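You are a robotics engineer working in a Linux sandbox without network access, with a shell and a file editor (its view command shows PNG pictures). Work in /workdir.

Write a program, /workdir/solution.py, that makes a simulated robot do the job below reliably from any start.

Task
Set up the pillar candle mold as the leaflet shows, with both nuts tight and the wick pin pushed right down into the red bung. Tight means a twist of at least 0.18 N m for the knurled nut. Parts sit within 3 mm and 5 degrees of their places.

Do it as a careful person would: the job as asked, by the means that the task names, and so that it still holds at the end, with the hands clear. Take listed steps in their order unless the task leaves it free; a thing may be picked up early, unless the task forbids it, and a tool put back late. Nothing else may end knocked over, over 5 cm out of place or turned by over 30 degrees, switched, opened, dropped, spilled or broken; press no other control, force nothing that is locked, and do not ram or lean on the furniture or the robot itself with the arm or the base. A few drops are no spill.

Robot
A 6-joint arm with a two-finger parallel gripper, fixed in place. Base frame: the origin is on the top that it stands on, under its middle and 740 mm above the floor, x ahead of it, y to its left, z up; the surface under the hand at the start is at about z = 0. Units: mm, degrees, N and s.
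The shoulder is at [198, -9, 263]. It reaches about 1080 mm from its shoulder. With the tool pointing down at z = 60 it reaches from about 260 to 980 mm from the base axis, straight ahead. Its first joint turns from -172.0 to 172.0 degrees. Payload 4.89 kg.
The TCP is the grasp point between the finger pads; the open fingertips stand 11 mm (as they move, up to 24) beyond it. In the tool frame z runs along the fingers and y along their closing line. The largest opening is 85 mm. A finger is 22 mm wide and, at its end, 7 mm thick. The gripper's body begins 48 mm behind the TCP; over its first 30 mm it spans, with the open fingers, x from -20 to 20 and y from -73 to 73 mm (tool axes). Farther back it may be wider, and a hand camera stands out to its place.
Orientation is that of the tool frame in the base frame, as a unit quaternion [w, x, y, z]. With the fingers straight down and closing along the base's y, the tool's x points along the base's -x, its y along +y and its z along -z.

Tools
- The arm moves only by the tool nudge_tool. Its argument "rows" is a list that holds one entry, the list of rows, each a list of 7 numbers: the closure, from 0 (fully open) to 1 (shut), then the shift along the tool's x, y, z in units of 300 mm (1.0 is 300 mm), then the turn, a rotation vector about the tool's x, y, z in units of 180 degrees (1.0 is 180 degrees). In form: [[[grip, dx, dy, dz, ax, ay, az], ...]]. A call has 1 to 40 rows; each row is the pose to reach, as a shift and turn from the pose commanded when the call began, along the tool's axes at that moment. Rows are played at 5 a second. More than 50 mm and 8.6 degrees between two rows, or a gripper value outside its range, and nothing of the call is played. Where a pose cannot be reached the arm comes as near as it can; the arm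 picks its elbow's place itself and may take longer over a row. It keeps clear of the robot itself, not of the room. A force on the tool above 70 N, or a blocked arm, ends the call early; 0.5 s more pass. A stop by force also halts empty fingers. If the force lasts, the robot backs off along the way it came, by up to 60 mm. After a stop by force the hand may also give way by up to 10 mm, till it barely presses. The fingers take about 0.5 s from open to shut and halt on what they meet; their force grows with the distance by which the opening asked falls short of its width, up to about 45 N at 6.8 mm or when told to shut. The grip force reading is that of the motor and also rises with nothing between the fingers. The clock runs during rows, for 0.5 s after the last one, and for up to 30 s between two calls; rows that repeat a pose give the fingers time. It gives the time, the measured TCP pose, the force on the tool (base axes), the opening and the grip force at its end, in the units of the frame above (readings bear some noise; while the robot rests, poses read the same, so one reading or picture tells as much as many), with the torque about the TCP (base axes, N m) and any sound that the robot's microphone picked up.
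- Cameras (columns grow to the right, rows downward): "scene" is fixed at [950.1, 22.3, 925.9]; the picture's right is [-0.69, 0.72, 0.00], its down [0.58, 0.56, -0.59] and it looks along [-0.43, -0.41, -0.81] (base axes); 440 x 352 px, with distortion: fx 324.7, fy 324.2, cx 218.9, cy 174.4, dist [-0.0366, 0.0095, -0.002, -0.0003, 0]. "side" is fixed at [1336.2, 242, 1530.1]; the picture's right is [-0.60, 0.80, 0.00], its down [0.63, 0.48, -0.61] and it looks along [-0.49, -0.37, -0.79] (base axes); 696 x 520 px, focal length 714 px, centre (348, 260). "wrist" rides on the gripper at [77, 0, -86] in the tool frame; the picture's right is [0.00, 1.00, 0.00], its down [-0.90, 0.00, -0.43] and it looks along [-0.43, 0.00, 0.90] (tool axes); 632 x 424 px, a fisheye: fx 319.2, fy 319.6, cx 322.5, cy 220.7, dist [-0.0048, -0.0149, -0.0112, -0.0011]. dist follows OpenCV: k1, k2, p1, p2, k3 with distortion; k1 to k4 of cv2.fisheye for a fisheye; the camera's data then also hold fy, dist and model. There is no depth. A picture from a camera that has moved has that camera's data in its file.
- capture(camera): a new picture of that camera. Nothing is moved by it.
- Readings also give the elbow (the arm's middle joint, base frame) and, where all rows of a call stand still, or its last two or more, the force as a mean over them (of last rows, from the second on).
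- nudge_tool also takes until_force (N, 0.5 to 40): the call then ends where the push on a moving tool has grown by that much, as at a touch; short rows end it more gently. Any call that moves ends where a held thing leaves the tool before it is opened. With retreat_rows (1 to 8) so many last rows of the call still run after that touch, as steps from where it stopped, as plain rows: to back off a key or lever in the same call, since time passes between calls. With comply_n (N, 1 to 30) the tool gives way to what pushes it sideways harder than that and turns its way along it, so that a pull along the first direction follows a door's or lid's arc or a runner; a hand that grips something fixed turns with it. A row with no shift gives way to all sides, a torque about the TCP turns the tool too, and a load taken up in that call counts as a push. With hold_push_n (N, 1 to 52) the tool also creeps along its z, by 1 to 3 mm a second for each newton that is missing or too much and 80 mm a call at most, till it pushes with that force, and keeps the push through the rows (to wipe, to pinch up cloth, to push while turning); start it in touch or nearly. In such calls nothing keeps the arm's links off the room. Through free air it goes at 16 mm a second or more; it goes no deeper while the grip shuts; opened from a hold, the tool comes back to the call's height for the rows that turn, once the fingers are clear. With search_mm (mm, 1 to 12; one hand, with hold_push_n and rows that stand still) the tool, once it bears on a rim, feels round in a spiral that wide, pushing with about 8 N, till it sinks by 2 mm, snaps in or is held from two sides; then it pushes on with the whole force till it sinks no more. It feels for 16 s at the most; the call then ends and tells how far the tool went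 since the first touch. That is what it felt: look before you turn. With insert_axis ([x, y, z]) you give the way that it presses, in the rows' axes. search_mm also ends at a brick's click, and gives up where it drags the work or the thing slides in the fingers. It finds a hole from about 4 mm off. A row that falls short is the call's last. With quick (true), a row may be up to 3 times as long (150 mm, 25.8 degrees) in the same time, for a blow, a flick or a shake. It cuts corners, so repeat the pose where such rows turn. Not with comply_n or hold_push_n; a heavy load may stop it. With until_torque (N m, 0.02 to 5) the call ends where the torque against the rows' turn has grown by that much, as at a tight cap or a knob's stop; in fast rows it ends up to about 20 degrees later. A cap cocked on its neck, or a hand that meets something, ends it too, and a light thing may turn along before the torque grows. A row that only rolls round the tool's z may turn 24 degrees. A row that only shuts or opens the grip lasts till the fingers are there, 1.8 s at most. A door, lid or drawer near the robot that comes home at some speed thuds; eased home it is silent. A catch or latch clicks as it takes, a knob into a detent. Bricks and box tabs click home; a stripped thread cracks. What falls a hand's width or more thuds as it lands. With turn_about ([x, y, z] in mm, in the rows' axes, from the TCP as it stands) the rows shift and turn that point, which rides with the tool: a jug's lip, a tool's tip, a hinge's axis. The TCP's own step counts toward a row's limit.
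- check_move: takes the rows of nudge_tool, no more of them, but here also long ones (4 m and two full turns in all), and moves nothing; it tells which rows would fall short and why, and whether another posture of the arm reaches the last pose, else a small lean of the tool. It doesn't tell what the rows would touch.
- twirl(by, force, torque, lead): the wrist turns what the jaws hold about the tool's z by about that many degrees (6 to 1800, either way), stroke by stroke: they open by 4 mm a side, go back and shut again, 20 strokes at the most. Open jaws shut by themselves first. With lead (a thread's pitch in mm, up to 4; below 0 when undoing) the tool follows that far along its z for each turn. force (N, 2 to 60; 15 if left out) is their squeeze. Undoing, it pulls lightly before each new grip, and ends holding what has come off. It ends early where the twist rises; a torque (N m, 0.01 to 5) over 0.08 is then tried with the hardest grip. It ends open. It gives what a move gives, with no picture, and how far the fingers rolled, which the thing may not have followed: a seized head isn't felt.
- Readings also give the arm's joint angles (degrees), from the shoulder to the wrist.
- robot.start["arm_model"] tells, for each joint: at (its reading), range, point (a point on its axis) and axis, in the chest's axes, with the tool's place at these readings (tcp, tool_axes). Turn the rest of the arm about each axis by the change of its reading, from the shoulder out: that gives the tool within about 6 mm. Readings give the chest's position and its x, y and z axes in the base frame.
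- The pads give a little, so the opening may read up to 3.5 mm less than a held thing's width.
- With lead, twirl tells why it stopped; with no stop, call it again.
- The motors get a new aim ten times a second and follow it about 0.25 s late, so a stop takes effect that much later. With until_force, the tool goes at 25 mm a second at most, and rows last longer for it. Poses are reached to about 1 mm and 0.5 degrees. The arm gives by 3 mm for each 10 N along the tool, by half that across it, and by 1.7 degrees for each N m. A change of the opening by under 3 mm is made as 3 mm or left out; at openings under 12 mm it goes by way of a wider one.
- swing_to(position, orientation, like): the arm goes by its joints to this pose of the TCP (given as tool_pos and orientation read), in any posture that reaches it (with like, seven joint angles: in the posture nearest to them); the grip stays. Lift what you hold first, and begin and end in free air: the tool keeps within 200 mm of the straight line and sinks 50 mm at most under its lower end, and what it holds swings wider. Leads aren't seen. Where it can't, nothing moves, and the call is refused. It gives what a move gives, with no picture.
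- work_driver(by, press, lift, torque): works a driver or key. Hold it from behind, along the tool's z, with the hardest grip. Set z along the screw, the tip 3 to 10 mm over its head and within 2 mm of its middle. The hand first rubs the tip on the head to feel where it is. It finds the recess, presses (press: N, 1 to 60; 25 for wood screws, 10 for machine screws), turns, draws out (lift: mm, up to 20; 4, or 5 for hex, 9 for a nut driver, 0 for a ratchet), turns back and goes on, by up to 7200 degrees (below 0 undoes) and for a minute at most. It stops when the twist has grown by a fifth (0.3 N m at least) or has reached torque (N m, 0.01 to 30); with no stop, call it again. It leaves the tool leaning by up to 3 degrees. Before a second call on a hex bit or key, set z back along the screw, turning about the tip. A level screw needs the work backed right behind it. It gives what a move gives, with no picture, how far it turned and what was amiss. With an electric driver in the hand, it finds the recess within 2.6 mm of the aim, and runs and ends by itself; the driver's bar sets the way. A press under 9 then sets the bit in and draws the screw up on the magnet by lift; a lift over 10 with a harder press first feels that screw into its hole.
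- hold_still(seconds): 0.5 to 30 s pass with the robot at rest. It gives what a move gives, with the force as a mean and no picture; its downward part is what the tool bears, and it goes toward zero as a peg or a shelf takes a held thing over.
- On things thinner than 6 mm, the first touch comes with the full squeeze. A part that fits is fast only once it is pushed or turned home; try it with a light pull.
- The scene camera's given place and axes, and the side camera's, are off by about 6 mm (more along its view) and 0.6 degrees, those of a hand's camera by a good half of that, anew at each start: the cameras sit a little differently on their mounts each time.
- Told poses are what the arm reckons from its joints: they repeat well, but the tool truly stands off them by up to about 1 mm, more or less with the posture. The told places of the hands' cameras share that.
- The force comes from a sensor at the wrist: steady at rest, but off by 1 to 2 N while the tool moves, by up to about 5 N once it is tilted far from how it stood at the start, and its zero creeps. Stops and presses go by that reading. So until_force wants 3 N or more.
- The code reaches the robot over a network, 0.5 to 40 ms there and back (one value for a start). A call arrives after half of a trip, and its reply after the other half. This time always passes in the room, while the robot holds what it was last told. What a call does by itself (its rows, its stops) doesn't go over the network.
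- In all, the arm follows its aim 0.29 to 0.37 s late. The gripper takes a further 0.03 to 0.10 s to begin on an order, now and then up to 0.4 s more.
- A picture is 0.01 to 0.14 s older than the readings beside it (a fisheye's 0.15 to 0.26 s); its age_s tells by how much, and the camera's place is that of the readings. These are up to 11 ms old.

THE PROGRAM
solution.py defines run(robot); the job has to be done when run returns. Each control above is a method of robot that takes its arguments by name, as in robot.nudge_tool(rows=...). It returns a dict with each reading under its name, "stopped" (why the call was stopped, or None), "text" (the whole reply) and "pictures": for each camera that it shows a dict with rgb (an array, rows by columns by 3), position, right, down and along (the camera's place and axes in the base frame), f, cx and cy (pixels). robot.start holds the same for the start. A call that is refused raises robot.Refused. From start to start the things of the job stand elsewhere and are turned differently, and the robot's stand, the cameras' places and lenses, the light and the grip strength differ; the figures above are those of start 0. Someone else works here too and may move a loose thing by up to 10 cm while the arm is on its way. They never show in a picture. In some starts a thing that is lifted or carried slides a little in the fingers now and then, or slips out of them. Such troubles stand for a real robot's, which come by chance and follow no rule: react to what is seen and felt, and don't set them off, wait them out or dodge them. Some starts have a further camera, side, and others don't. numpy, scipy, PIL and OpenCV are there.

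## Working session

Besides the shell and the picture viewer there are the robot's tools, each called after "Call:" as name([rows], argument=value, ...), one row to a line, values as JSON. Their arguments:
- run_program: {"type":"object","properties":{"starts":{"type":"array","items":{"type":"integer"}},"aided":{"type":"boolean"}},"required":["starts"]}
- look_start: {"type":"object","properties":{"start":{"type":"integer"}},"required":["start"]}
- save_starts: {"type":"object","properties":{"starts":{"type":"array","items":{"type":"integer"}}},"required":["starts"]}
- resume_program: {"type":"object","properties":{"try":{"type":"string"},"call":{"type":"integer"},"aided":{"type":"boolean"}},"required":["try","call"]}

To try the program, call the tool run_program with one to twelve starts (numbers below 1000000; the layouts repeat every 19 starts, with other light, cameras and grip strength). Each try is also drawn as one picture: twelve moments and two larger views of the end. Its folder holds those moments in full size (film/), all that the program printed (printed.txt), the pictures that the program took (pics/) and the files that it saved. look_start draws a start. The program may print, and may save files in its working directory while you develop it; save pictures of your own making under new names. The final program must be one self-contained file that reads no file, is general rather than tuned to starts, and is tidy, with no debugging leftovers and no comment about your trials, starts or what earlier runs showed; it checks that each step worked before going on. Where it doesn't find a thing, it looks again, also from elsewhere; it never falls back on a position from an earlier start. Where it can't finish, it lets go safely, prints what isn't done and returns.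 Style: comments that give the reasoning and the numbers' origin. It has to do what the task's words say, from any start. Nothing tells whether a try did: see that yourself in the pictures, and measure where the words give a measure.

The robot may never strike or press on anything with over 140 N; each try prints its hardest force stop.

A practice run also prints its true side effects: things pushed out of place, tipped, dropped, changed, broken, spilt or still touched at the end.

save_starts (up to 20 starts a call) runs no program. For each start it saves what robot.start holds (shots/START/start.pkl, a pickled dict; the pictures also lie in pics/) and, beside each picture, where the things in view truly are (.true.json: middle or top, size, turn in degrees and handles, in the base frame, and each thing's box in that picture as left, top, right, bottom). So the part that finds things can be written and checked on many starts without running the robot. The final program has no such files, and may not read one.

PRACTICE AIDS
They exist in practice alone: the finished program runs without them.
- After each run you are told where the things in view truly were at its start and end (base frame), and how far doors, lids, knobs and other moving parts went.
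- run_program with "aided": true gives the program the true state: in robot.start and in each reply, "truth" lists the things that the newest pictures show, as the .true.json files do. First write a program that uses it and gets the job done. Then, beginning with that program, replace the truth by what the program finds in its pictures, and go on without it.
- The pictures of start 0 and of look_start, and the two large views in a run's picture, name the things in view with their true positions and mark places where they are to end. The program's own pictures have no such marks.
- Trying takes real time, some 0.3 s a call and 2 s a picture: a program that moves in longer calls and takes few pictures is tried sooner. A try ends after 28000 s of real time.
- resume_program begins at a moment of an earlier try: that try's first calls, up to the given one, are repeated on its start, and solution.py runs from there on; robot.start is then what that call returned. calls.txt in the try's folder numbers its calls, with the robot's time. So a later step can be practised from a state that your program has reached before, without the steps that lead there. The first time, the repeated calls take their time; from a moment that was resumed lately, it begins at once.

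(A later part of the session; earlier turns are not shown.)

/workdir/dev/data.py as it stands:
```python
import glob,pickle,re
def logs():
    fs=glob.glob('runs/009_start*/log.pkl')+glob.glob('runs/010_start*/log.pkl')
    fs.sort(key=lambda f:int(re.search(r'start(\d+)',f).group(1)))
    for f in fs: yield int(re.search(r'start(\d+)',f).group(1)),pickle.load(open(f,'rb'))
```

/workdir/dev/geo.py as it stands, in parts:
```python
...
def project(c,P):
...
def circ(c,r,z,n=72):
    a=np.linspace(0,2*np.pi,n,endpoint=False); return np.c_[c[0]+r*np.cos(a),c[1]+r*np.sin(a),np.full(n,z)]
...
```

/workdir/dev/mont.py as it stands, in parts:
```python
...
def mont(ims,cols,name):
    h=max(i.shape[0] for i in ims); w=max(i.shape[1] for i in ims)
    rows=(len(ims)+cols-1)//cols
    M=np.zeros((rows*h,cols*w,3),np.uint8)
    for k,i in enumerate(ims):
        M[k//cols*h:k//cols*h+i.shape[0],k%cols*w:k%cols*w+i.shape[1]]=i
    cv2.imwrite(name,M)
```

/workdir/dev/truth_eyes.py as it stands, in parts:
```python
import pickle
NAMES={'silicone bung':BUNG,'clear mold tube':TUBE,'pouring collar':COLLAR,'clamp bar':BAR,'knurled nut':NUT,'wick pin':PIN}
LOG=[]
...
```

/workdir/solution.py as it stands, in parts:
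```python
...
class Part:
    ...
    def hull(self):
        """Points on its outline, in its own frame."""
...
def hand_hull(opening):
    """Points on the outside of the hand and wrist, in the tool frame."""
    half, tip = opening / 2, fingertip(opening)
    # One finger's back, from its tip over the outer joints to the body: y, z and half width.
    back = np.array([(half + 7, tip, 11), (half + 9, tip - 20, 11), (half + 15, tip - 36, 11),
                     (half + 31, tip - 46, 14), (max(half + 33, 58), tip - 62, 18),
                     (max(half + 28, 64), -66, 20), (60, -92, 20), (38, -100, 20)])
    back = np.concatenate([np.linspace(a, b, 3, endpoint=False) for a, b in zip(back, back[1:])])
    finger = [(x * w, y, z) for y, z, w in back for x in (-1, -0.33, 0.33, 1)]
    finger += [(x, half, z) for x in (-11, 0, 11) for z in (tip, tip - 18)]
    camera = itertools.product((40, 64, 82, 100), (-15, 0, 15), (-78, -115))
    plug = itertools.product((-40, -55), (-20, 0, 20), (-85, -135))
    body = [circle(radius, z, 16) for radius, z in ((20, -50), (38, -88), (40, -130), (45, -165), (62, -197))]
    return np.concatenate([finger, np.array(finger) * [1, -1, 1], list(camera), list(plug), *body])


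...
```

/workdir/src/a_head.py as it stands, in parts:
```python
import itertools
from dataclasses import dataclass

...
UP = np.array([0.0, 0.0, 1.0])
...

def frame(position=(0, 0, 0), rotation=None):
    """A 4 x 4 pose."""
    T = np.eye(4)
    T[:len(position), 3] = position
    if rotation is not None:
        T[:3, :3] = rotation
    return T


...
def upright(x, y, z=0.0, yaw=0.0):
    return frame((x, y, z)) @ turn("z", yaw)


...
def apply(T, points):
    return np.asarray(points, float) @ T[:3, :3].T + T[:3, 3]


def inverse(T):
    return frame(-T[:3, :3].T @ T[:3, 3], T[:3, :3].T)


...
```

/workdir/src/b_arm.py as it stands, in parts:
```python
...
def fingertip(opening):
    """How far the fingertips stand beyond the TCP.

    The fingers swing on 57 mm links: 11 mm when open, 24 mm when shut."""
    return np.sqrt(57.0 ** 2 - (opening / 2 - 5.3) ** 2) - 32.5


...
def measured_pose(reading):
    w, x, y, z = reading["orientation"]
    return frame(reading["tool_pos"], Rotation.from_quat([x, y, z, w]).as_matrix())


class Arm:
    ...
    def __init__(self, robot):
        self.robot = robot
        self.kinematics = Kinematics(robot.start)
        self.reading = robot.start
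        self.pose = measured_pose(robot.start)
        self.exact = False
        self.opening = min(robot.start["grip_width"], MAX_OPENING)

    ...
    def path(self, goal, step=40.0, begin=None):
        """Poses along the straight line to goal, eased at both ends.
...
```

View /workdir/runs/012_start1/film.png

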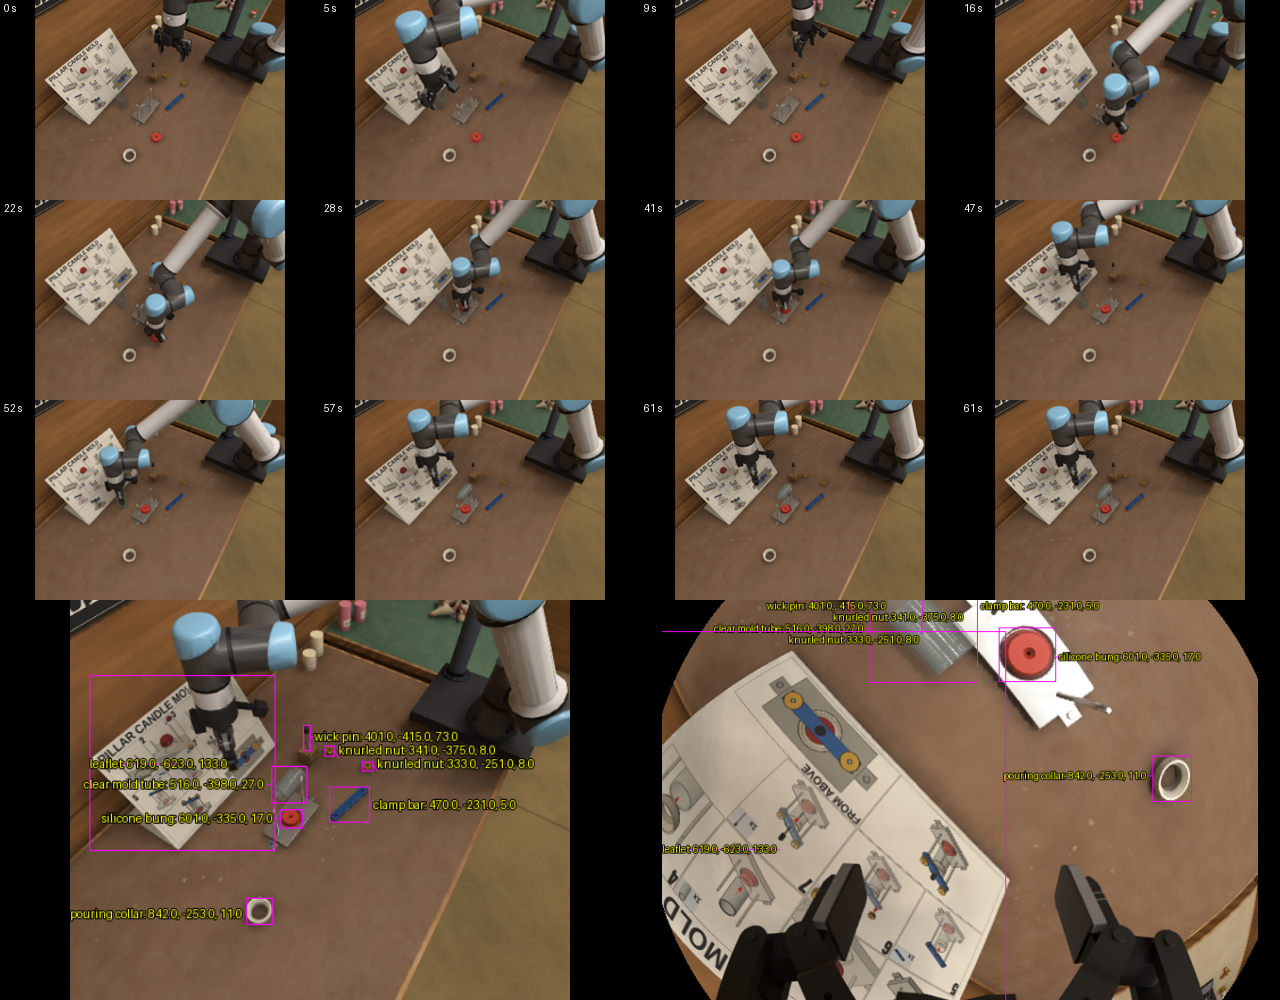

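```bash
cd /workdir && cat >> dev/data.py <<'E'
import cv2
def views(run):
    for f in sorted(glob.glob(f'runs/{run}/v*.pkl')):
        v=pickle.load(open(f,'rb')); v['pic']['rgb']=cv2.imdecode(v['pic'].pop('png'),1); v['file']=f; yield v
E
cat > tmp/v1.py <<'E'
import sys; sys.path.insert(0,'dev')
from geo import *; from mont import mont; from data import *
V=list(views('012_start7'))
print([(i,v['tag']) for i,v in enumerate(V)])
ims=[]
for k in ('bung','tube','collar','bar','nut','pin'):
    u=[v for v in V if v['tag']=='update:'+k]; h=[v for v in V if v['tag']=='held:'+k]
    for v in (u[1],h[0],h[1]): ims.append(v['pic']['rgb'][60:400,(0 if k=='bar' else 160)+(160 if k=='bar' else 0):480,::-1])
mont(ims,6,'tmp/a.png')
E
python3 tmp/v1.py
```

```text
[(0, 'survey'), (1, 'survey'), (2, 'survey'), (3, 'update:bung'), (4, 'update:bung'), (5, 'held:bung'), (6, 'held:bung'), (7, 'note'), (8, 'note'), (9, 'update:tube'), (10, 'update:tube'), (11, 'held:tube'), (12, 'held:tube'), (13, 'note'), (14, 'note'), (15, 'update:collar'), (16, 'update:collar'), (17, 'held:collar'), (18, 'held:collar'), (19, 'note'), (20, 'note'), (21, 'update:bar'), (22, 'update:bar'), (23, 'held:bar'), (24, 'held:bar'), (25, 'note'), (26, 'update:nut'), (27, 'update:nut'), (28, 'held:nut'), (29, 'held:nut'), (30, 'note'), (31, 'note'), (32, 'update:nut'), (33, 'update:nut'), (34, 'update:nut'), (35, 'update:nut'), (36, 'held:nut'), (37, 'held:nut'), (38, 'note'), (39, 'note'), (40, 'note'), (41, 'note'), (42, 'note'), (43, 'update:pin'), (44, 'update:pin'), (45, 'held:pin'), (46, 'held:pin'), (47, 'note'), (48, 'note')]
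```

View /workdir/tmp/a.png

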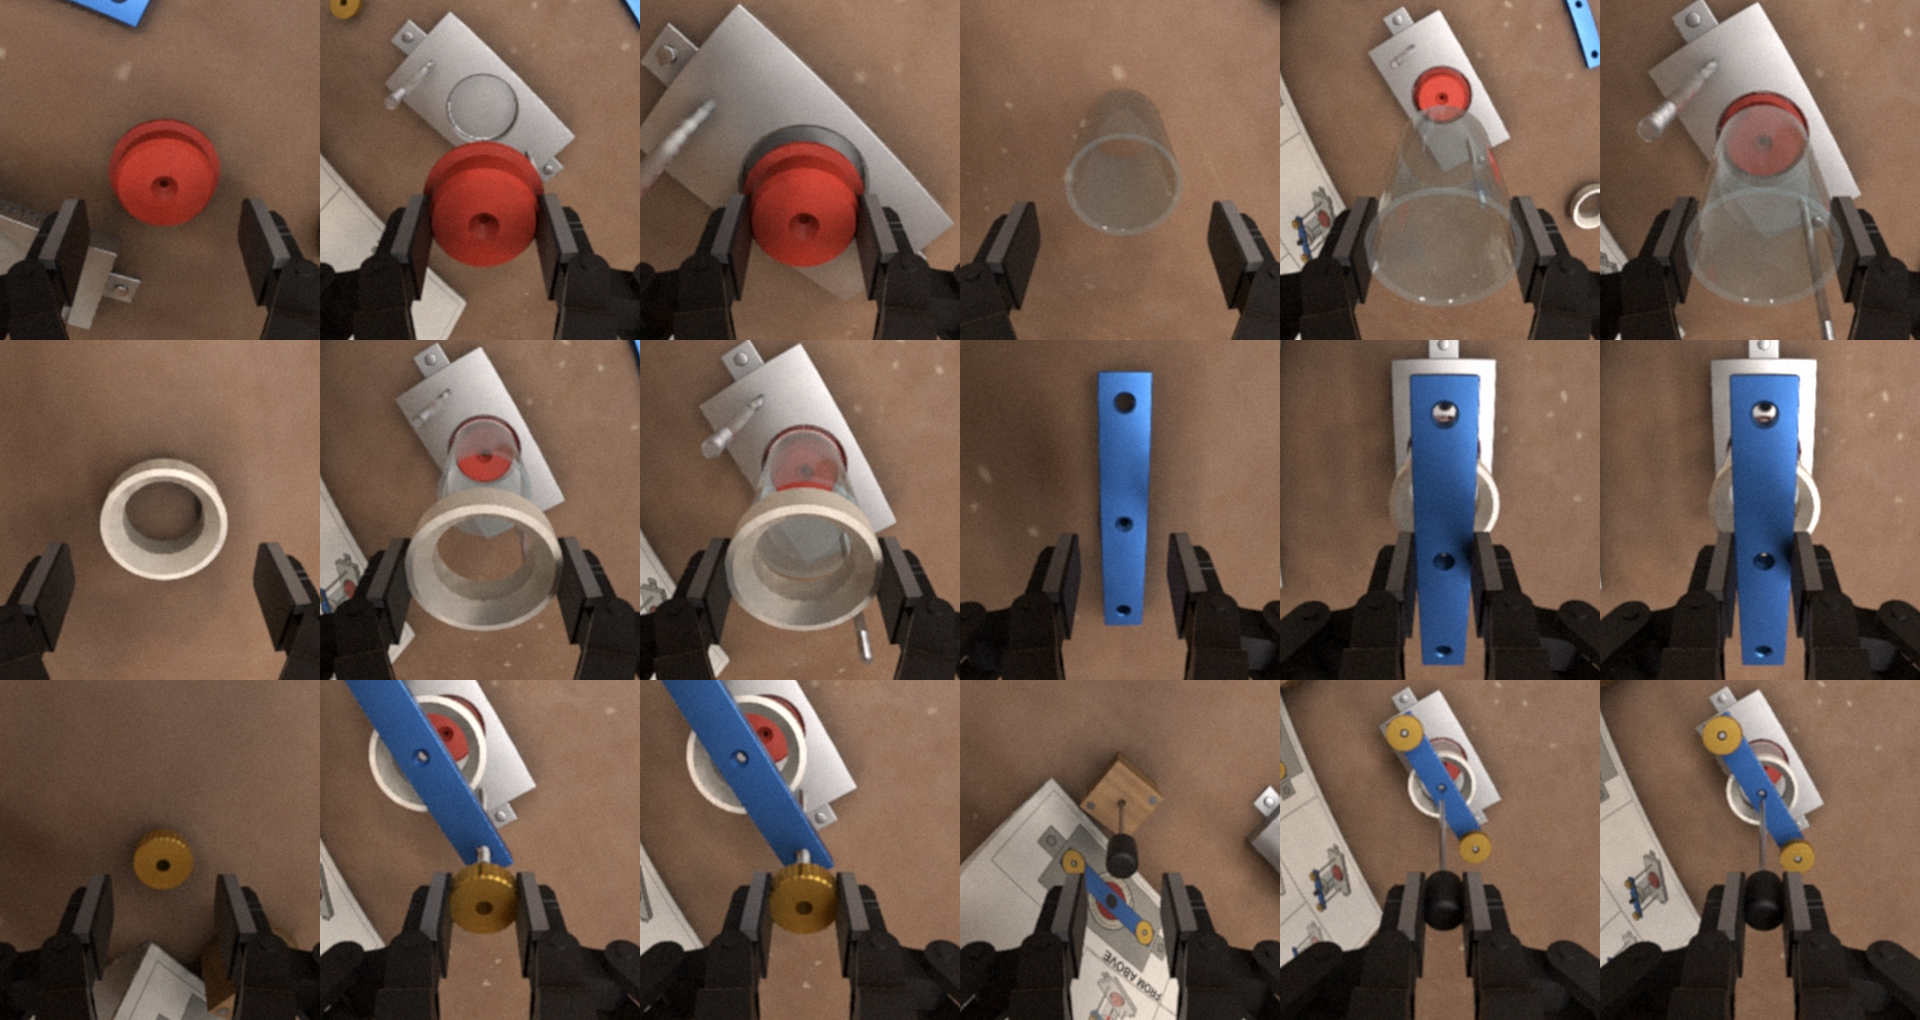

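```bash
cd /workdir && cat > tmp/v2.py <<'E'
import sys; sys.path.insert(0,'dev')
from geo import *; from mont import mont; from data import *
from collections import defaultdict
S=defaultdict(list)
def chroma(rgb):
    L=np.log(cv2.GaussianBlur(rgb.astype(np.float32),(0,0),1.0)+6)
    return np.dstack([L.mean(2),L[...,0]-L[...,1],L[...,2]-L[...,1]])
def samp(F,c,P):
    uv=project(c,P); ok=(uv[:,0]>60)&(uv[:,0]<570)&(uv[:,1]>3)&(uv[:,1]<270)
    uv=np.round(uv[ok]).astype(int); return F[uv[:,1],uv[:,0]]
for s,log in logs():
    P=log['plate']
    g=np.array([(u,v,0,1) for u in range(-400,400,10) for v in range(-100,250,10)])@P.T
    for k,o in log.items():
        if not isinstance(o,dict) or 'pictures' not in o: continue
        for cam in ['wrist']:
            c=o['pictures'][cam]; F=chroma(c['rgb'])
            t=samp(F,c,g[:,:3])
            if len(t)<300: continue
            m=np.median(t,0); S['abs'].append(m); F=F-m
            T=log['truth']
            def add(n,Q):
                x=samp(F,c,Q)
                if len(x)==len(Q): S[n].append(np.median(x,0))
            add('plate',(np.array([(u,v,16,1) for u in(-65,-40,40,65) for v in(-30,30)])@P.T)[:,:3])
            for t in T:
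                n=t['name'].split()[-1]; C=t['centre']
                if n=='bung': add(n,circ(C,14,18,12))
                if n=='nut': add(n,circ(C,8,16,12))
                if n=='collar': add(n,circ(C,27,22,12))
                if n=='tube': add(n,np.r_[circ(C,12,40,8),circ(C,12,80,8),circ(C,12,10,8)]); add('tube ring',circ(C,75,45,24))
                if n=='pin': add('knob',circ(C,3,138,6)); add('block',circ(C,13,42,12))
                if n=='bar': a=np.radians(t['yaw']); add(n,np.array([(C[0]+d*np.cos(a),C[1]+d*np.sin(a),10) for d in(-40,-20,20,40)]))
                if n=='leaflet':
                    a=np.radians(t['yaw']); R=np.array([[np.cos(a),-np.sin(a)],[np.sin(a),np.cos(a)]])
                    add(n,np.array([(*(np.array(C[:2])+R@(u,-96.5*(1-z/265))),z) for u in (-150,-100,-50,0,50,100,150) for z in (15,)]))
np.set_printoptions(precision=2,suppress=True,linewidth=200)
for n,x in S.items():
    x=np.array(x); print(n,len(x),*[np.percentile(x[:,i],[1,10,50,90,99]) for i in range(3)])
E
python3 tmp/v2.py
```

```text
abs 304 [4.26 4.4  4.57 4.7  4.78] [0.12 0.2  0.24 0.27 0.29] [-0.29 -0.27 -0.25 -0.21 -0.13]
bar 159 [-0.42 -0.1   0.37  0.69  0.84] [-0.8  -0.78 -0.74 -0.6  -0.47] [0.28 0.41 0.64 0.7  0.72]
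nut 321 [-0.41 -0.25  0.03  0.7   0.97] [-0.25 -0.19  0.02  0.11  0.18] [-0.76 -0.63 -0.52 -0.14  0.17]
tube 94 [-0.33 -0.26 -0.12  0.    0.05] [-0.17 -0.14 -0.1  -0.02  0.08] [-0.07  0.02  0.07  0.11  0.14]
knob 50 [-1.02 -0.91 -0.68 -0.4  -0.09] [-0.2  -0.19 -0.16 -0.08 -0.03] [0.03 0.12 0.19 0.21 0.22]
block 143 [-0.4  -0.18 -0.03  0.07  0.14] [0.01 0.02 0.03 0.04 0.05] [-0.16 -0.14 -0.12 -0.1  -0.08]
plate 188 [0.1  0.19 0.33 0.81 0.98] [-0.25 -0.23 -0.19 -0.15 -0.06] [0.09 0.14 0.18 0.21 0.25]
bung 143 [-0.23 -0.07  0.09  0.19  0.3 ] [0.53 0.56 0.63 0.72 0.8 ] [-0.03  0.01  0.07  0.1   0.11]
tube ring 49 [-0.24 -0.16  0.02  0.12  0.23] [-0.04 -0.01 -0.    0.02  0.1 ] [-0.08 -0.03  0.    0.03  0.04]
collar 116 [0.01 0.25 0.54 0.77 0.92] [-0.21 -0.2  -0.18 -0.12 -0.02] [0.01 0.09 0.14 0.17 0.18]
leaflet 11 [0.5  0.5  0.56 0.63 0.68] [-0.21 -0.2  -0.19 -0.18 -0.17] [0.13 0.13 0.15 0.16 0.17]
```

```bash
cd /workdir && cat > tmp/v1.py <<'E'
import sys; sys.path.insert(0,'dev')
from geo import *; from mont import mont; from data import *
V=list(views('012_start9'))
ims=[]
def crop(v,x,y,h,s):
    im=v['pic']['rgb'][y-h:y+h,x-h:x+h,::-1]; im=(255*(im/255.)**.75).astype(np.uint8)
    return cv2.resize(im,(480,480),interpolation=cv2.INTER_CUBIC)
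for k,y,h in (('bung',262,75),('tube',270,110),('collar',280,85),('nut',275,50),('pin',230,80),('bar',130,60)):
    hh=[v for v in V if v['tag']=='held:'+k]
    ims.append(crop(hh[-1],322,y,h,3))
u=[v for v in V if v['tag']=='update:pin']; ims.append(crop(u[1],322,200,70,3))
u=[v for v in V if v['tag']=='note']; ims.append(crop(u[-1],322,220,90,3))
mont(ims,4,'tmp/a.png')
E
python3 tmp/v1.py
```

```text
(no output)
```

View /workdir/tmp/a.png

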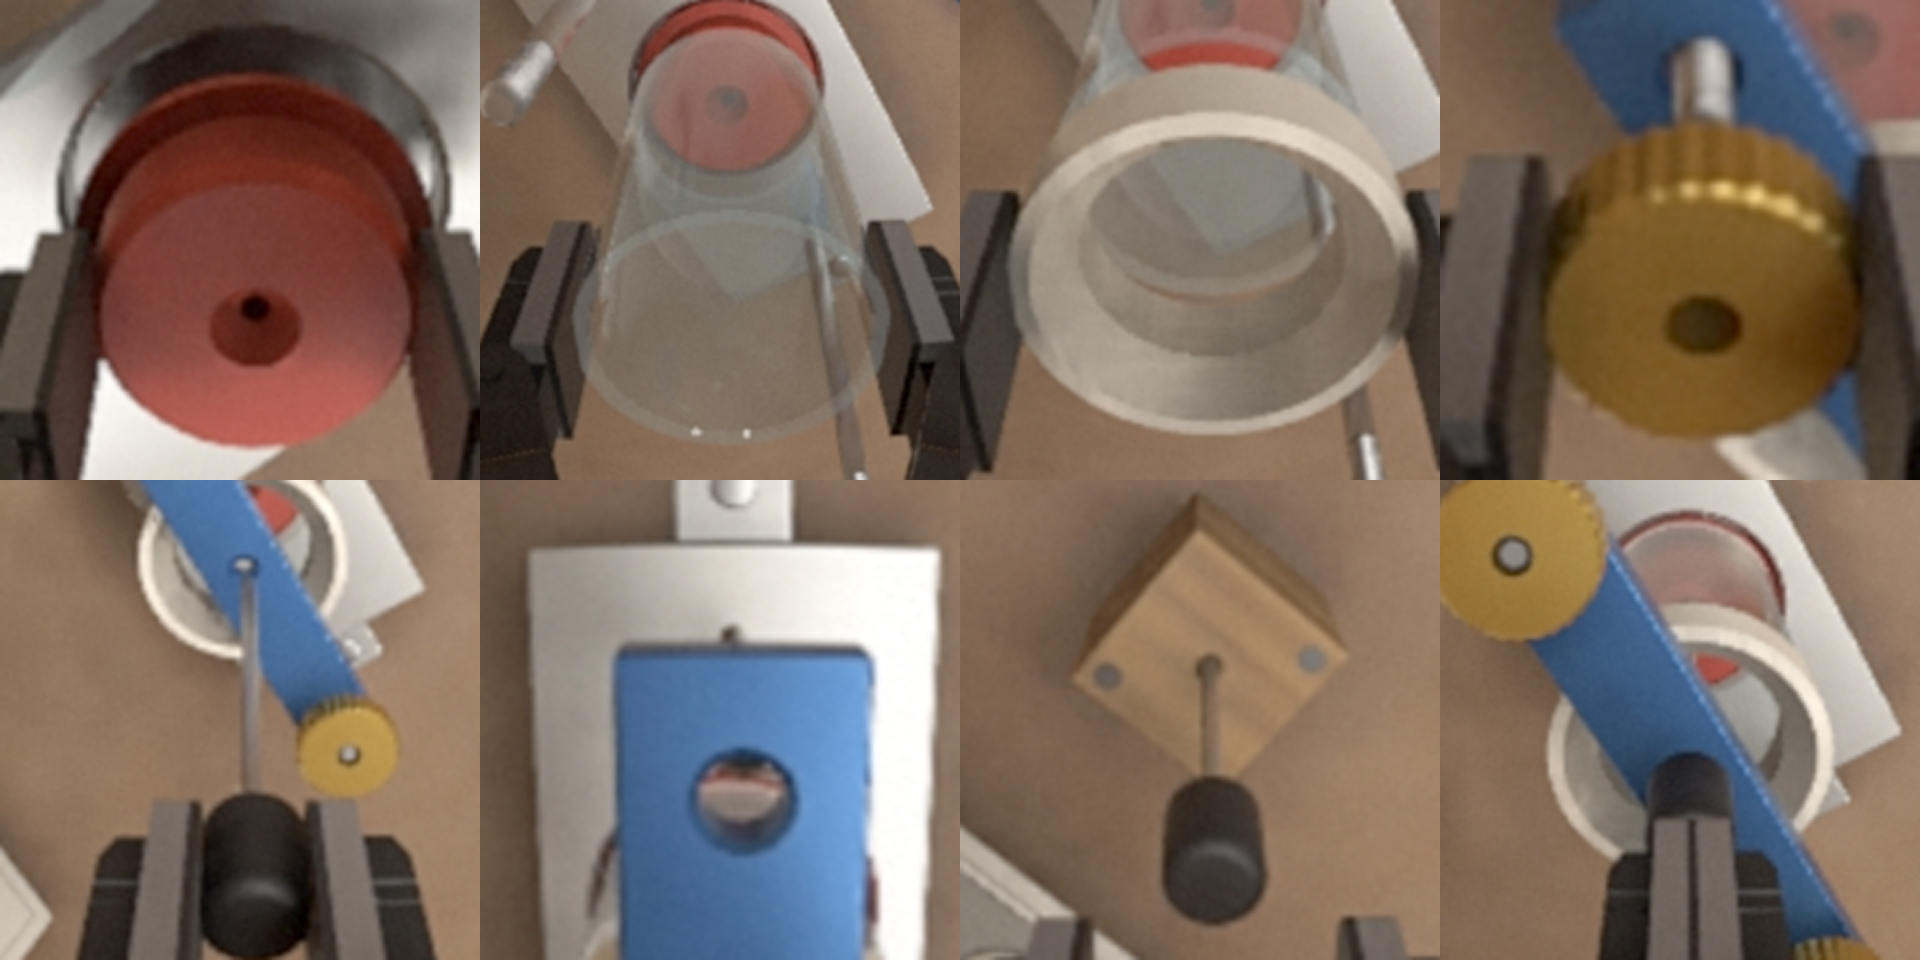

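```bash
cd /workdir && cat > src/c_world.py <<'E'
# ---------------------------------------------------------------- the things
# Sizes are in mm, measured on the parts. A thing's frame stands at the middle
# of its foot, with z up and x along its length.

def circle(radius, z, count):
    angles = np.arange(count) * 2 * np.pi / count
    return np.c_[radius * np.cos(angles), radius * np.sin(angles), np.full(count, float(z))]


def gap_of(over):
    """Signed distance to a solid, from how far a point lies beyond each pair of its faces."""
    return np.linalg.norm(np.maximum(over, 0), axis=-1) + np.minimum(over.max(axis=-1), 0)


class Shape:
    """A thing's solids, to keep clear of, and its edges, to look for in pictures."""

    def __init__(self, clear=False, spacing=2.0):
        self.clear, self.spacing = clear, spacing
        self.points, self.tangents = np.zeros((0, 3)), np.zeros((0, 3))
        self.solids, self.drums, self.hull = [], [], np.zeros((0, 3))
        self.section = None

    def add_edge(self, points, tangents):
        self.points = np.r_[self.points, points]
        self.tangents = np.r_[self.tangents, np.broadcast_to(tangents, points.shape)]

    def strung(self, a, b):
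        count = max(1, int(np.linalg.norm(np.subtract(b, a)) / self.spacing))
        return np.linspace(a, b, 2 * count + 1)[1::2]

    def line(self, a, b):
        self.add_edge(self.strung(a, b), np.subtract(b, a) / np.linalg.norm(np.subtract(b, a)))
        return self

    def ring(self, radius, z, x=0.0):
        spokes = circle(1, 0, max(12, int(2 * np.pi * radius / self.spacing)))
        self.add_edge(spokes * radius + [x, 0, z], np.cross(UP, spokes))
        return self

    def drum(self, radius, low, high, x=0.0):
        """An upright cylinder; its two side lines depend on where it is seen from."""
        self.drums.append((radius, low, high, x))
        self.solids.append(lambda p: gap_of(np.stack(
            [np.hypot(p[..., 0] - x, p[..., 1]) - radius, np.abs(p[..., 2] - (low + high) / 2) - (high - low) / 2], -1)))
        levels = np.linspace(low, high, 2 + int((high - low) / 25))
        self.hull = np.concatenate([self.hull] + [circle(radius, z, 12) + [x, 0, 0] for z in levels])
        return self

    def box(self, length, width, height, x=0.0):
        half = np.array([length, width, height]) / 2
        middle = np.array([x, 0, height / 2])
        self.solids.append(lambda p: gap_of(np.abs(p - middle) - half))
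        corners = np.array(list(itertools.product((-1, 1), repeat=3)))
        for a, b in itertools.combinations(corners, 2):
            if np.sum(a != b) == 1:
                self.line(middle + a * half, middle + b * half)
                self.hull = np.r_[self.hull, np.linspace(middle + a * half, middle + b * half, 2 + int(abs(a - b) @ half / 15))]
        return self

    def tent(self, length, depth, height):
        slant = np.hypot(depth / 2, height)
        self.solids.append(lambda p: np.max([(np.abs(p[..., 1]) * height + (p[..., 2] - height) * depth / 2) / slant,
                                             p[..., 2] - height, -p[..., 2], np.abs(p[..., 0]) - length / 2], axis=0))
        self.line((-length / 2, 0, height), (length / 2, 0, height))
        for y in (-depth / 2, depth / 2):
            self.line((-length / 2, y, 0), (length / 2, y, 0))
            for x in (-length / 2, length / 2):
                self.line((x, y, 0), (x, 0, height))
        self.hull = self.points
        return self

    def turned(self, profile, rings):
        """The half section (radius, height) of a round part, and which of its corners show as edges."""
        self.section = np.zeros((700, 160), np.uint8)  # 5 cells to the mm
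        cv2.fillPoly(self.section, [np.round(5 * np.array(profile)).astype(np.int32)], 1)
        self.section = cv2.erode(self.section, np.ones((3, 3)), borderValue=0)
        for corner in rings:
            self.ring(*profile[corner])
        return self

    def gap(self, points):
        return np.min([solid(points) for solid in self.solids], axis=0)

    def inside(self, points):
        if self.section is None:
            return self.gap(points) < -0.2
        cells = [np.round(5 * points[..., 2]), np.round(5 * np.hypot(points[..., 0], points[..., 1]))]
        return ndimage.map_coordinates(self.section, cells, order=0) > 0

    @cached_property
    def core(self):
        """Some 60 points spread through the material."""
        points = np.random.default_rng(0).uniform(self.hull.min(axis=0), self.hull.max(axis=0), (4000, 3))
        return points[self.inside(points) & (self.gap(points) < -1.6)][:60]

    def edges(self, eye):
        """The edge points that face eye, with their tangents, in the thing's frame."""
        points, tangents = [self.points], [self.tangents]
        for radius, low, high, x in self.drums:
            toward = np.arctan2(eye[1], eye[0] - x)
            aside = np.arccos(min(1.0, radius / np.hypot(eye[1], eye[0] - x)))
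            for angle in (toward - aside, toward + aside) if aside else ():
                foot = np.array([x + radius * np.cos(angle), radius * np.sin(angle), 0])
                points.append(self.strung(foot + low * UP, foot + high * UP))
                tangents.append(np.broadcast_to(UP, points[-1].shape))
        points, tangents = np.concatenate(points), np.concatenate(tangents)
        if self.clear:
            return points, tangents
        free = ~self.inside(sight_lines(points, eye)).any(axis=0)
        return points[free], tangents[free]


def sight_lines(points, eye):
    """Samples along the first 150 mm from each point toward eye, denser near the point."""
    rays = eye - points
    lengths = np.linalg.norm(rays, axis=-1, keepdims=True)
    return points + np.minimum(np.geomspace(0.8, 150, 26)[:, None, None], lengths) * rays / lengths


PLATE_TOP = 16.0
STUD_SPAN = 56.0
STUD_TOP = 140.0
PIN_FOOT = 6.0  # in its holder

PLATE = Shape(spacing=3).box(150, 80, PLATE_TOP).ring(29.3, PLATE_TOP)
for side in (-1, 1):
    PLATE.box(22, 22, 4, 86 * side).drum(3, PLATE_TOP, STUD_TOP, STUD_SPAN * side).ring(2.8, STUD_TOP, STUD_SPAN * side)
HOLDER = Shape().box(45, 45, 42)
LEAFLET = Shape(spacing=10).tent(420, 193, 265)
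STAND = Shape(spacing=50).box(360, 390, 110)


@dataclass(eq=False)
class Kind:
    name: str
    shape: Shape
    height: float
    width: float    # across the faces that the pads take
    tip: float      # height of the fingertips over the foot when it is held
    squeeze: float  # the opening asked for to hold it
    entry: float    # height of the foot when it first meets what takes it
    seat: float     # height of the foot in the finished mold


BUNG = Kind("bung", Shape().drum(28, 0, 3.5).drum(23.7, 3.5, 18).turned(
    [(1.7, 0), (28, 0), (28, 3.5), (23.7, 3.5), (23.7, 15.5), (21.5, 18), (6.3, 18), (1.7, 13)], (0, 1, 2, 3, 4, 5, 6)),
    height=18, width=47.4, tip=9.5, squeeze=38, entry=PLATE_TOP, seat=8)
TUBE = Kind("tube", Shape(clear=True, spacing=3).drum(27, 0, 90).turned(
    [(24, 0), (27, 0), (27, 90), (24, 90)], (1, 2, 3)),
    height=90, width=54, tip=66, squeeze=46, entry=26, seat=12)
COLLAR = Kind("collar", Shape().drum(23.5, 0, 8).drum(29, 8, 22).turned(
    [(20, 0), (23.5, 0), (23.5, 8), (29, 8), (29, 22), (26, 22), (20, 10)], range(7)),
    height=22, width=58, tip=9.5, squeeze=52, entry=102, seat=94)
BAR = Kind("bar", Shape().box(138, 22, 10).ring(4, 10, -STUD_SPAN).ring(4, 10, STUD_SPAN).ring(4.3, 10),
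           height=10, width=22, tip=2.5, squeeze=0, entry=STUD_TOP, seat=116)
NUT = Kind("nut", Shape(spacing=1.5).drum(7, 0, 4).drum(14, 4, 16).turned(
    [(3, 0), (7, 0), (7, 4), (14, 4), (14, 16), (3, 16)], range(6)),
    height=16, width=28, tip=4.5, squeeze=0, entry=STUD_TOP, seat=126)
PIN = Kind("pin", Shape().drum(1.5, 0, 113).drum(8, 113, 135).turned(
    [(0, 0), (1.5, 0), (1.5, 113), (7.4, 113.6), (8, 115), (8, 133), (7.4, 134.4), (0, 135)], (3, 6)),
    height=135, width=16, tip=118, squeeze=0, entry=126, seat=13)


@dataclass(eq=False)
class Thing:
    shape: Shape
    pose: np.ndarray
    kind: Kind = None     # for the parts of the mold
    fitted: bool = False

    def gap(self, points):
        return self.shape.gap(apply(inverse(self.pose), points))


class World:
    """What is known of the table."""

    def __init__(self):
        self.plate = self.leaflet = self.holder = None
        self.things = [Thing(STAND, frame((-20, -25)))]

    def add(self, shape, pose, kind=None):
        self.things.append(Thing(shape, pose, kind))
        return self.things[-1]

    def parts(self, kind=None):
        return [t for t in self.things if t.kind and kind in (None, t.kind)]

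    def on_plate(self, along, z):
        return self.plate.pose @ frame((along, 0, z))

    def gap(self, points, ignore=()):
        """Distance from each point to the nearest thing."""
        return np.min([t.gap(points) for t in self.things if t not in ignore], axis=0)

    def shows(self, points, eye, ignore=()):
        """Which of the points are not hidden from eye by an opaque thing."""
        clear = [t for t in self.things if t.shape.clear]
        return self.gap(sight_lines(points, eye)[6:], (*ignore, *clear)).min(axis=0) > 0


def finger_outline(opening):
    """Points on one finger, in the tool frame: its pad, then the links that carry it."""
    half, tip = opening / 2, fingertip(opening)
    # Each row is a corner of its side view: y, z and the half width along x there.
    pad = [(half, tip - 37, 11), (half, tip, 11), (half + 7, tip, 11), (half + 9, tip - 20, 11), (half + 15, tip - 36, 11)]
    links = [(half, tip - 37, 19), (half + 15, tip - 36, 19), (half + 31, tip - 46, 14), (max(half + 33, 58), tip - 62, 18),
             (max(half + 28, 64), -66, 20), (60, -92, 20), (38, -100, 20), (0, -80, 20)]
    pieces = []
    for corners in (pad, links):
        outline = np.concatenate([np.linspace(a, b, 3, endpoint=False) for a, b in zip(corners, corners[1:])] + [corners[-1:]])
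        pieces.append(np.array([(x * w, y, z) for y, z, w in outline for x in (-1, -0.33, 0.33, 1)]))
    return pieces


@lru_cache(maxsize=None)
def hand_hull(opening):
    """Points on the outside of the hand and wrist, in the tool frame."""
    finger = np.concatenate(finger_outline(opening))
    camera = itertools.product((40, 64, 82, 100), (-15, 0, 15), (-78, -115))
    plug = itertools.product((-40, -55), (-20, 0, 20), (-85, -135))
    body = [circle(radius, z, 16) for radius, z in ((20, -50), (38, -88), (40, -130), (45, -165), (62, -197))]
    return np.concatenate([finger, finger * [1, -1, 1], list(camera), list(plug), *body])


E
sed -i 's/^from dataclasses import dataclass$/from dataclasses import dataclass\nfrom functools import cached_property, lru_cache/' src/a_head.py
cat > src/d_view.py <<'E'
# ---------------------------------------------------------------- pictures

def ramp(values, low, high):
    return np.clip((values - low) / (high - low), 0, 1)


def nudged(pose, change):
    """pose, shifted by change[:3] and turned by the rotation vector change[3:] in its own axes."""
    return pose @ frame(change[:3], cv2.Rodrigues(np.radians(np.asarray(change[3:], float)))[0])


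class Camera:
    """What all pictures of one camera share."""

    def __init__(self):
        self.mount = np.eye(4)  # from its told pose to its true one
        self.table = None       # the table's colour as it sees it


class View:
    """One picture, with its lens model and what is derived from its colours."""

    def __init__(self, picture, camera, opening=None, tool=None):
        self.picture, self.camera = picture, camera
        axes = np.array([picture["right"], picture["down"], picture["along"]], float).T
        self.told = frame(picture["position"], Rotation.from_matrix(axes).as_matrix())
        self.rgb = cv2.GaussianBlur(picture["rgb"].astype(np.float32), (0, 0), 0.8)
        # Black pixels lie outside the fisheye's circle.
        self.open = cv2.erode((self.rgb.max(axis=2) > 8).astype(np.uint8), np.ones((7, 7)), borderValue=0)
        if tool is not None:
            for piece, side in itertools.product(finger_outline(opening), (-1, 1)):
                self.paint(self.open, apply(tool, piece * [1, side, 1]), 0, 3)
        self.likeness = lru_cache(maxsize=None)(self.likeness)

    @property
    def pose(self):
        return self.told @ self.camera.mount

    @property
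    def eye(self):
        return self.pose[:3, 3]

    def pixels(self, points):
        """Where points of the base frame appear: column and row."""
        x, y, z = np.moveaxis(apply(inverse(self.pose), points), -1, 0)
        lens, k = self.picture, self.picture.get("dist")
        k = np.zeros(5) if k is None else k
        if lens.get("model") == "fisheye":
            r = np.hypot(x, y) + 1e-9
            angle = np.arctan2(r, z)
            # Past 72 degrees, outside the picture, the polynomial would fold back.
            scale = angle * np.polyval([*k[3::-1], 1], np.minimum(angle, 1.25) ** 2) / r
            u, v = x * scale, y * scale
        else:
            x, y = (np.clip(c / np.maximum(z, 1e-3), -2, 2) for c in (x, y))
            r2 = x * x + y * y
            scale = np.polyval([k[4], k[1], k[0], 1], r2)
            u = x * scale + 2 * k[2] * x * y + k[3] * (r2 + 2 * x * x)
            v = y * scale + 2 * k[3] * x * y + k[2] * (r2 + 2 * y * y)
        return np.stack([u * lens["f"] + lens["cx"], v * lens.get("fy", lens["f"]) + lens["cy"]], -1)

    def normals(self, points, tangents):
        """Pixels of edge points, and the edge's unit normal there."""
        pixels = self.pixels(points)
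        along = self.pixels(points + 0.5 * tangents) - pixels
        return pixels, along[..., ::-1] * [1, -1] / (np.linalg.norm(along, axis=-1, keepdims=True) + 1e-9)

    @staticmethod
    def sample(image, pixels, order=0):
        return ndimage.map_coordinates(image, [pixels[..., 1], pixels[..., 0]], order=order)

    def paint(self, image, points, value, margin=0):
        """Fills the convex outline of the points, widened by margin pixels."""
        outline = cv2.convexHull(np.round(self.pixels(points)).astype(np.int32))
        cv2.fillConvexPoly(image, outline, value)
        if margin:
            cv2.polylines(image, [outline], True, value, 2 * margin)
        return image

    @cached_property
    def tones(self):
        """Brightness, redness and blueness as logarithms, so that light and colour cast only add."""
        red, green, blue = np.moveaxis(np.log(cv2.GaussianBlur(self.rgb, (0, 0), 0.7) + 6), -1, 0)
        return np.array([(red + green + blue) / 3, red - green, blue - green])

    def likeness(self, shape):
        """For each pixel, how much its colour is the thing's, from 0 to 1.

        The ramps lie midway between the table's colour and the thing's."""
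        light, red, blue = self.tones - self.camera.table[:, None, None]
        grey = (blue - red) / 0.36  # 0 on the brown table, 1 on white or steel, over 2 on blue
        pale = ramp(grey, 0.55, 0.8) * ramp(grey, 1.8, 1.4)
        if shape is BUNG.shape:
            return ramp(red, 0.25, 0.45)
        if shape is BAR.shape:
            return ramp(grey, 1.5, 2.1)
        if shape is NUT.shape:  # brass, or nearly white where it mirrors a lamp
            return np.maximum(ramp(blue, -0.2, -0.32) * ramp(red, 0.35, 0.25), ramp(light, 0.55, 0.7) * ramp(grey, 0.9, 0.6))
        if shape is PIN.shape:
            return ramp(light, -0.3, -0.5) * ramp(grey, 0.3, 0.6) * ramp(grey, 1.8, 1.4)
        if shape is HOLDER:
            return ramp(blue, -0.04, -0.09)
        if shape is TUBE.shape:  # it takes the table's brown half way to grey; before pale things it can't be told
            return ramp(grey, 0.12, 0.32) * ramp(grey, 1.8, 1.4) * ramp(light, -0.6, -0.45) * (1 - 0.6 * ramp(light, 0.1, 0.3))
        return pale * ramp(light, -0.3, -0.05)

    @cached_property
    def channels(self):
        """Grey and two colour differences; the latter count more, as shadows hardly change them."""
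        red, green, blue = np.moveaxis(self.rgb, -1, 0)
        return np.array([(red + green + blue) / 3, 1.2 * (red - green), 1.2 * (blue - green)])

    @cached_property
    def grain(self):
        """Edge direction as cosine and sine of twice its normal's angle, faded where no edge stands out of the noise."""
        gx, gy = (ndimage.gaussian_filter(self.channels, (0, 0.8, 0.8), order=order) for order in ((0, 0, 1), (0, 1, 0)))
        energy = (gx * gx + gy * gy).sum(axis=0)
        energy += 5 * np.median(energy[self.open > 0])
        return (gx * gx - gy * gy).sum(axis=0) / energy, 2 * (gx * gy).sum(axis=0) / energy

    def support(self, points, tangents):
        """For each edge point, from -1 to 1: whether the picture has an edge there that runs its way."""
        pixels, normals = self.normals(points, tangents)
        x, y = normals[..., 0], normals[..., 1]
        return self.sample(self.grain[0], pixels) * (x * x - y * y) + self.sample(self.grain[1], pixels) * 2 * x * y

    def trace(self, points, tangents, reach):
        """Finds the picture's edge near each edge point, up to reach pixels across it.

        Returns its place, its normal and a weight from 0 to 1."""
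        pixels, normals = self.normals(points, tangents)
        offsets = np.arange(-reach - 1, reach + 1.01, 0.5)
        strip = (pixels[:, None, None] + offsets[:, None, None] * normals[:, None, None]
                 + np.array([-1.0, 0, 1])[:, None] * (normals[:, None, None, ::-1] * [1, -1]))
        profile = np.array([self.sample(channel, strip, 1).mean(axis=2) for channel in self.channels])
        slope = np.linalg.norm(profile[..., 2:] - profile[..., :-2], axis=0)
        left, middle, right = slope[:, :-2], slope[:, 1:-1], slope[:, 2:]
        # Of several edges, the nearer one is preferred unless it is much fainter.
        merit = (middle >= left) * (middle > right) * np.sqrt(middle) * np.exp(-(offsets[2:-2] / reach) ** 2)
        best = np.arange(len(points)), merit.argmax(axis=1)
        peak = offsets[2:-2][best[1]] + 0.25 * (right - left)[best] / np.maximum((2 * middle - left - right)[best], 1e-6)
        weight = (merit[best] > 0) * ramp(middle[best], 1.5, 8)
        return pixels + np.clip(peak, -reach, reach)[:, None] * normals, normals, weight


class Sighting:
    """A shape as some views should show it, with the means to fit its pose to them."""

    def __init__(self, shape, views, world=None, ignore=()):
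        self.shape, self.views, self.world, self.ignore = shape, views, world, ignore

    def edges(self, view, pose):
        """The edge points that the view can show, in the shape's frame."""
        points, tangents = self.shape.edges(apply(inverse(pose), view.eye))
        placed = apply(pose, points)
        shown = view.sample(view.open, view.pixels(placed)) > 0
        if self.world:
            shown &= self.world.shows(placed, view.eye, self.ignore)
        return points[shown], tangents[shown]

    def supports(self, poses, pose):
        """Mean edge support of poses that all look about like pose."""
        poses = np.asarray(poses)
        turns, total, count = poses[:, :3, :3].transpose(0, 2, 1), 0.0, 0
        for view in self.views:
            points, tangents = self.edges(view, pose)
            total += view.support(points @ turns + poses[:, None, :3, 3], tangents @ turns).sum(axis=1)
            count += len(points)
        return total / max(count, 30)

    def refine(self, place, spread, reaches=(3, 2, 1.5)):
        """Least squares on the traced edges; place(x) gives the pose, spread the likely size of each x."""
        x = np.zeros(len(spread))
        for reach in reaches:
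            traced, pose = [], place(x)
            for view in self.views:
                points, tangents = self.edges(view, pose)
                if len(points):
                    traced.append((view, points, *view.trace(apply(pose, points), tangents @ pose[:3, :3].T, reach)))

            def misses(x):
                pose = place(x)
                return np.concatenate([x / spread] + [
                    weight * ((view.pixels(apply(pose, points)) - found) * normals).sum(axis=1)
                    for view, points, found, normals, weight in traced])

            for _ in range(3):
                now = misses(x)
                J = np.array([(misses(x + step) - now) / 0.01 for step in 0.01 * np.eye(len(x))]).T
                # Cauchy weights keep a wrongly traced edge from pulling.
                trust = 1 / (1 + (now / (reach / 3)) ** 2)
                trust[:len(x)] = 1
                x = x - np.linalg.solve(J.T @ (trust[:, None] * J), J.T @ (trust * now))
        return place(x), x

    def fill(self, poses, pose=None):
        """For each pose, the mean likeness of its material less a half, summed over the views that show it."""
        poses = np.asarray(poses)
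        points = self.shape.core @ poses[:, :3, :3].transpose(0, 2, 1) + poses[:, None, :3, 3]
        total, count = np.zeros(len(poses)), np.zeros(len(poses))
        for view in self.views:
            pixels = view.pixels(points)
            shown = view.sample(view.open, pixels).astype(float)
            if self.world:
                shown *= self.world.shows(points.mean(axis=1), view.eye, self.ignore)[:, None]
            total += (view.sample(view.likeness(self.shape), pixels) * shown).mean(axis=1)
            count += shown.mean(axis=1)
        return total / (count + 0.25)

    def surround(self, pose):
        """Mean likeness in a band round the outline."""
        total = count = 0.0
        for view in self.views:
            outline = apply(pose, self.shape.hull)
            band = view.paint(view.paint(np.zeros_like(view.open), outline, 1, 9), outline, 0, 3) * view.open
            total, count = total + view.likeness(self.shape)[band > 0].sum(), count + band.sum()
        return total / max(count, 1)


E
cat > dev/load.py <<'E'
import sys,pickle,time; sys.path.insert(0,'/workdir/dev')
import geo; from mont import mont; from data import *
for _f in ('a_head','b_arm','c_world','d_view'): exec(compile(open(f'/workdir/src/{_f}.py').read(),_f,'exec'))
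np.set_printoptions(precision=2,suppress=True,linewidth=220)
NAMES={'silicone bung':BUNG,'clear mold tube':TUBE,'pouring collar':COLLAR,'clamp bar':BAR,'knurled nut':NUT,'wick pin':PIN}
def tpose(t): return upright(*t['centre'][:2],t['centre'][2]-t['size'][2]/2,t['yaw'])
def wview(pic,arm,cam): return View(pic,cam,arm['grip_width'],measured_pose(arm))
def overlay(view,items,size=400,half=None,world=None,centre=None,gamma=.75):
    shape,pose=items[0]; u=view.pixels(apply(pose,shape.hull)); c=(u.max(0)+u.min(0))/2 if centre is None else np.array(centre,float)
    half=half or (u.max(0)-u.min(0)).max()/2+12; s=size/2/half; o=c-half
    rgb=view.picture['rgb'].copy(); rgb[view.open==0]=rgb[view.open==0]//2+np.array([30,0,30],np.uint8)
    im=cv2.warpAffine(rgb,np.array([[s,0,-o[0]*s],[0,s,-o[1]*s]]),(size,size),flags=cv2.INTER_CUBIC)[:,:,::-1]
    im=(255*(im/255.)**gamma).astype(np.uint8).copy()
    for shape,pose in items:
        P,T=Sighting(shape,[view],world).edges(view,pose)
        for q in (view.pixels(apply(pose,P))-o)*s: cv2.circle(im,(int(q[0]*16),int(q[1]*16)),12,(0,255,0),-1,cv2.LINE_AA,4)
    return im
E
cat > tmp/cal.py <<'E'
exec(open('dev/load.py').read())
ims=[]
for s,log in logs():
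    t0=time.time(); cam=Camera()
    V=[wview(log[k]['pictures']['wrist'],log[k]['arm'],cam) for k in ['s0','s2','c0','c1','c2','c3']]
    P=log['plate']
    def place(x):
        cam.mount=nudged(np.eye(4),x[3:9]); return nudged(P,[x[0],x[1],0,0,0,x[2]])
    S=Sighting(PLATE,V)
    pose,x=S.refine(place,np.array([10,10,3,4,4,4,.5,.5,.5]),(8,6,4,3,2,1.5))
    print(s,x,S.supports([pose],pose),round(time.time()-t0,1))
    log['cal']=(cam.mount,pose); pickle.dump(log['cal'],open(f'tmp/cal{s}.pkl','wb'))
    if s in (40,200): ims+=[overlay(v,[(PLATE,pose)],620) for v in V[1:4]]
mont(ims,3,'tmp/a.png')
E
python3 tmp/cal.py
```

```text
0 [ 1.12 -0.7  -0.03  1.28 -0.22 -2.71 -0.05  0.05  0.03] [0.77] 1.0
20 [-1.53 -0.84  0.04  1.94 -0.71  0.96 -0.22 -0.34  0.04] [0.79] 1.1
40 [ 0.   -1.91 -0.02  1.82 -1.7   0.46 -0.38  0.34  0.12] [0.77] 1.1
60 [ 1.9  -1.08 -0.04 -0.27 -0.64  4.09  0.07  0.45 -0.6 ] [0.78] 1.1
80 [-0.91  0.32 -0.05  3.52  3.96  0.48  0.31 -0.02  0.27] [0.78] 1.0
100 [ 0.93 -0.19  0.03 -3.96  2.97  1.39 -0.35 -0.29 -0.3 ] [0.74] 1.0
120 [-0.79  1.03  0.1  -0.09 -1.01  9.02  0.23  0.33 -0.34] [0.77] 1.1
140 [ 0.89 -0.56  0.05  3.54 -3.19 -1.54 -0.11  0.08  0.15] [0.73] 1.1
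160 [ 1.12 -1.42 -0.06 -1.2  -0.4  -0.17 -0.46  0.27 -0.18] [0.77] 1.1
180 [ 0.06 -1.47  0.02  2.55  1.15 -4.55 -0.07  0.02  0.02] [0.76] 1.1
200 [-0.46 -0.3  -0.01  0.6  -2.92 -1.28 -0.32  0.23 -0.15] [0.78] 1.1
220 [ 0.09 -1.57  0.07  2.98  0.4  -0.49  0.24 -0.01 -0.11] [0.75] 1.1
240 [ 0.41  0.32 -0.01  3.1   0.18  2.04 -0.07  0.06  0.08] [0.75] 1.1
260 [ 1.99 -0.24 -0.08 -0.7  -1.74 -4.18 -0.16 -0.38  0.44] [0.72] 1.1
280 [-2.06 -1.6   0.11 -1.43 -0.25 -4.51 -0.31 -0.47  0.16] [0.71] 1.1
300 [-0.42 -0.56 -0.06  0.25  2.11 -3.26 -0.05 -0.03 -0.21] [0.79] 1.1
320 [-1.86 -0.48  0.05  2.32 -3.32 -4.99 -0.02  0.26  0.07] [0.76] 1.0
340 [-0.74 -0.99 -0.04 -2.77  1.58 -4.57 -0.21  1.35  0.07] [0.49] 1.0
360 [-1.2   0.09 -0.   -1.46  1.01  0.11 -0.22 -0.01 -0.1 ] [0.77] 1.0
```

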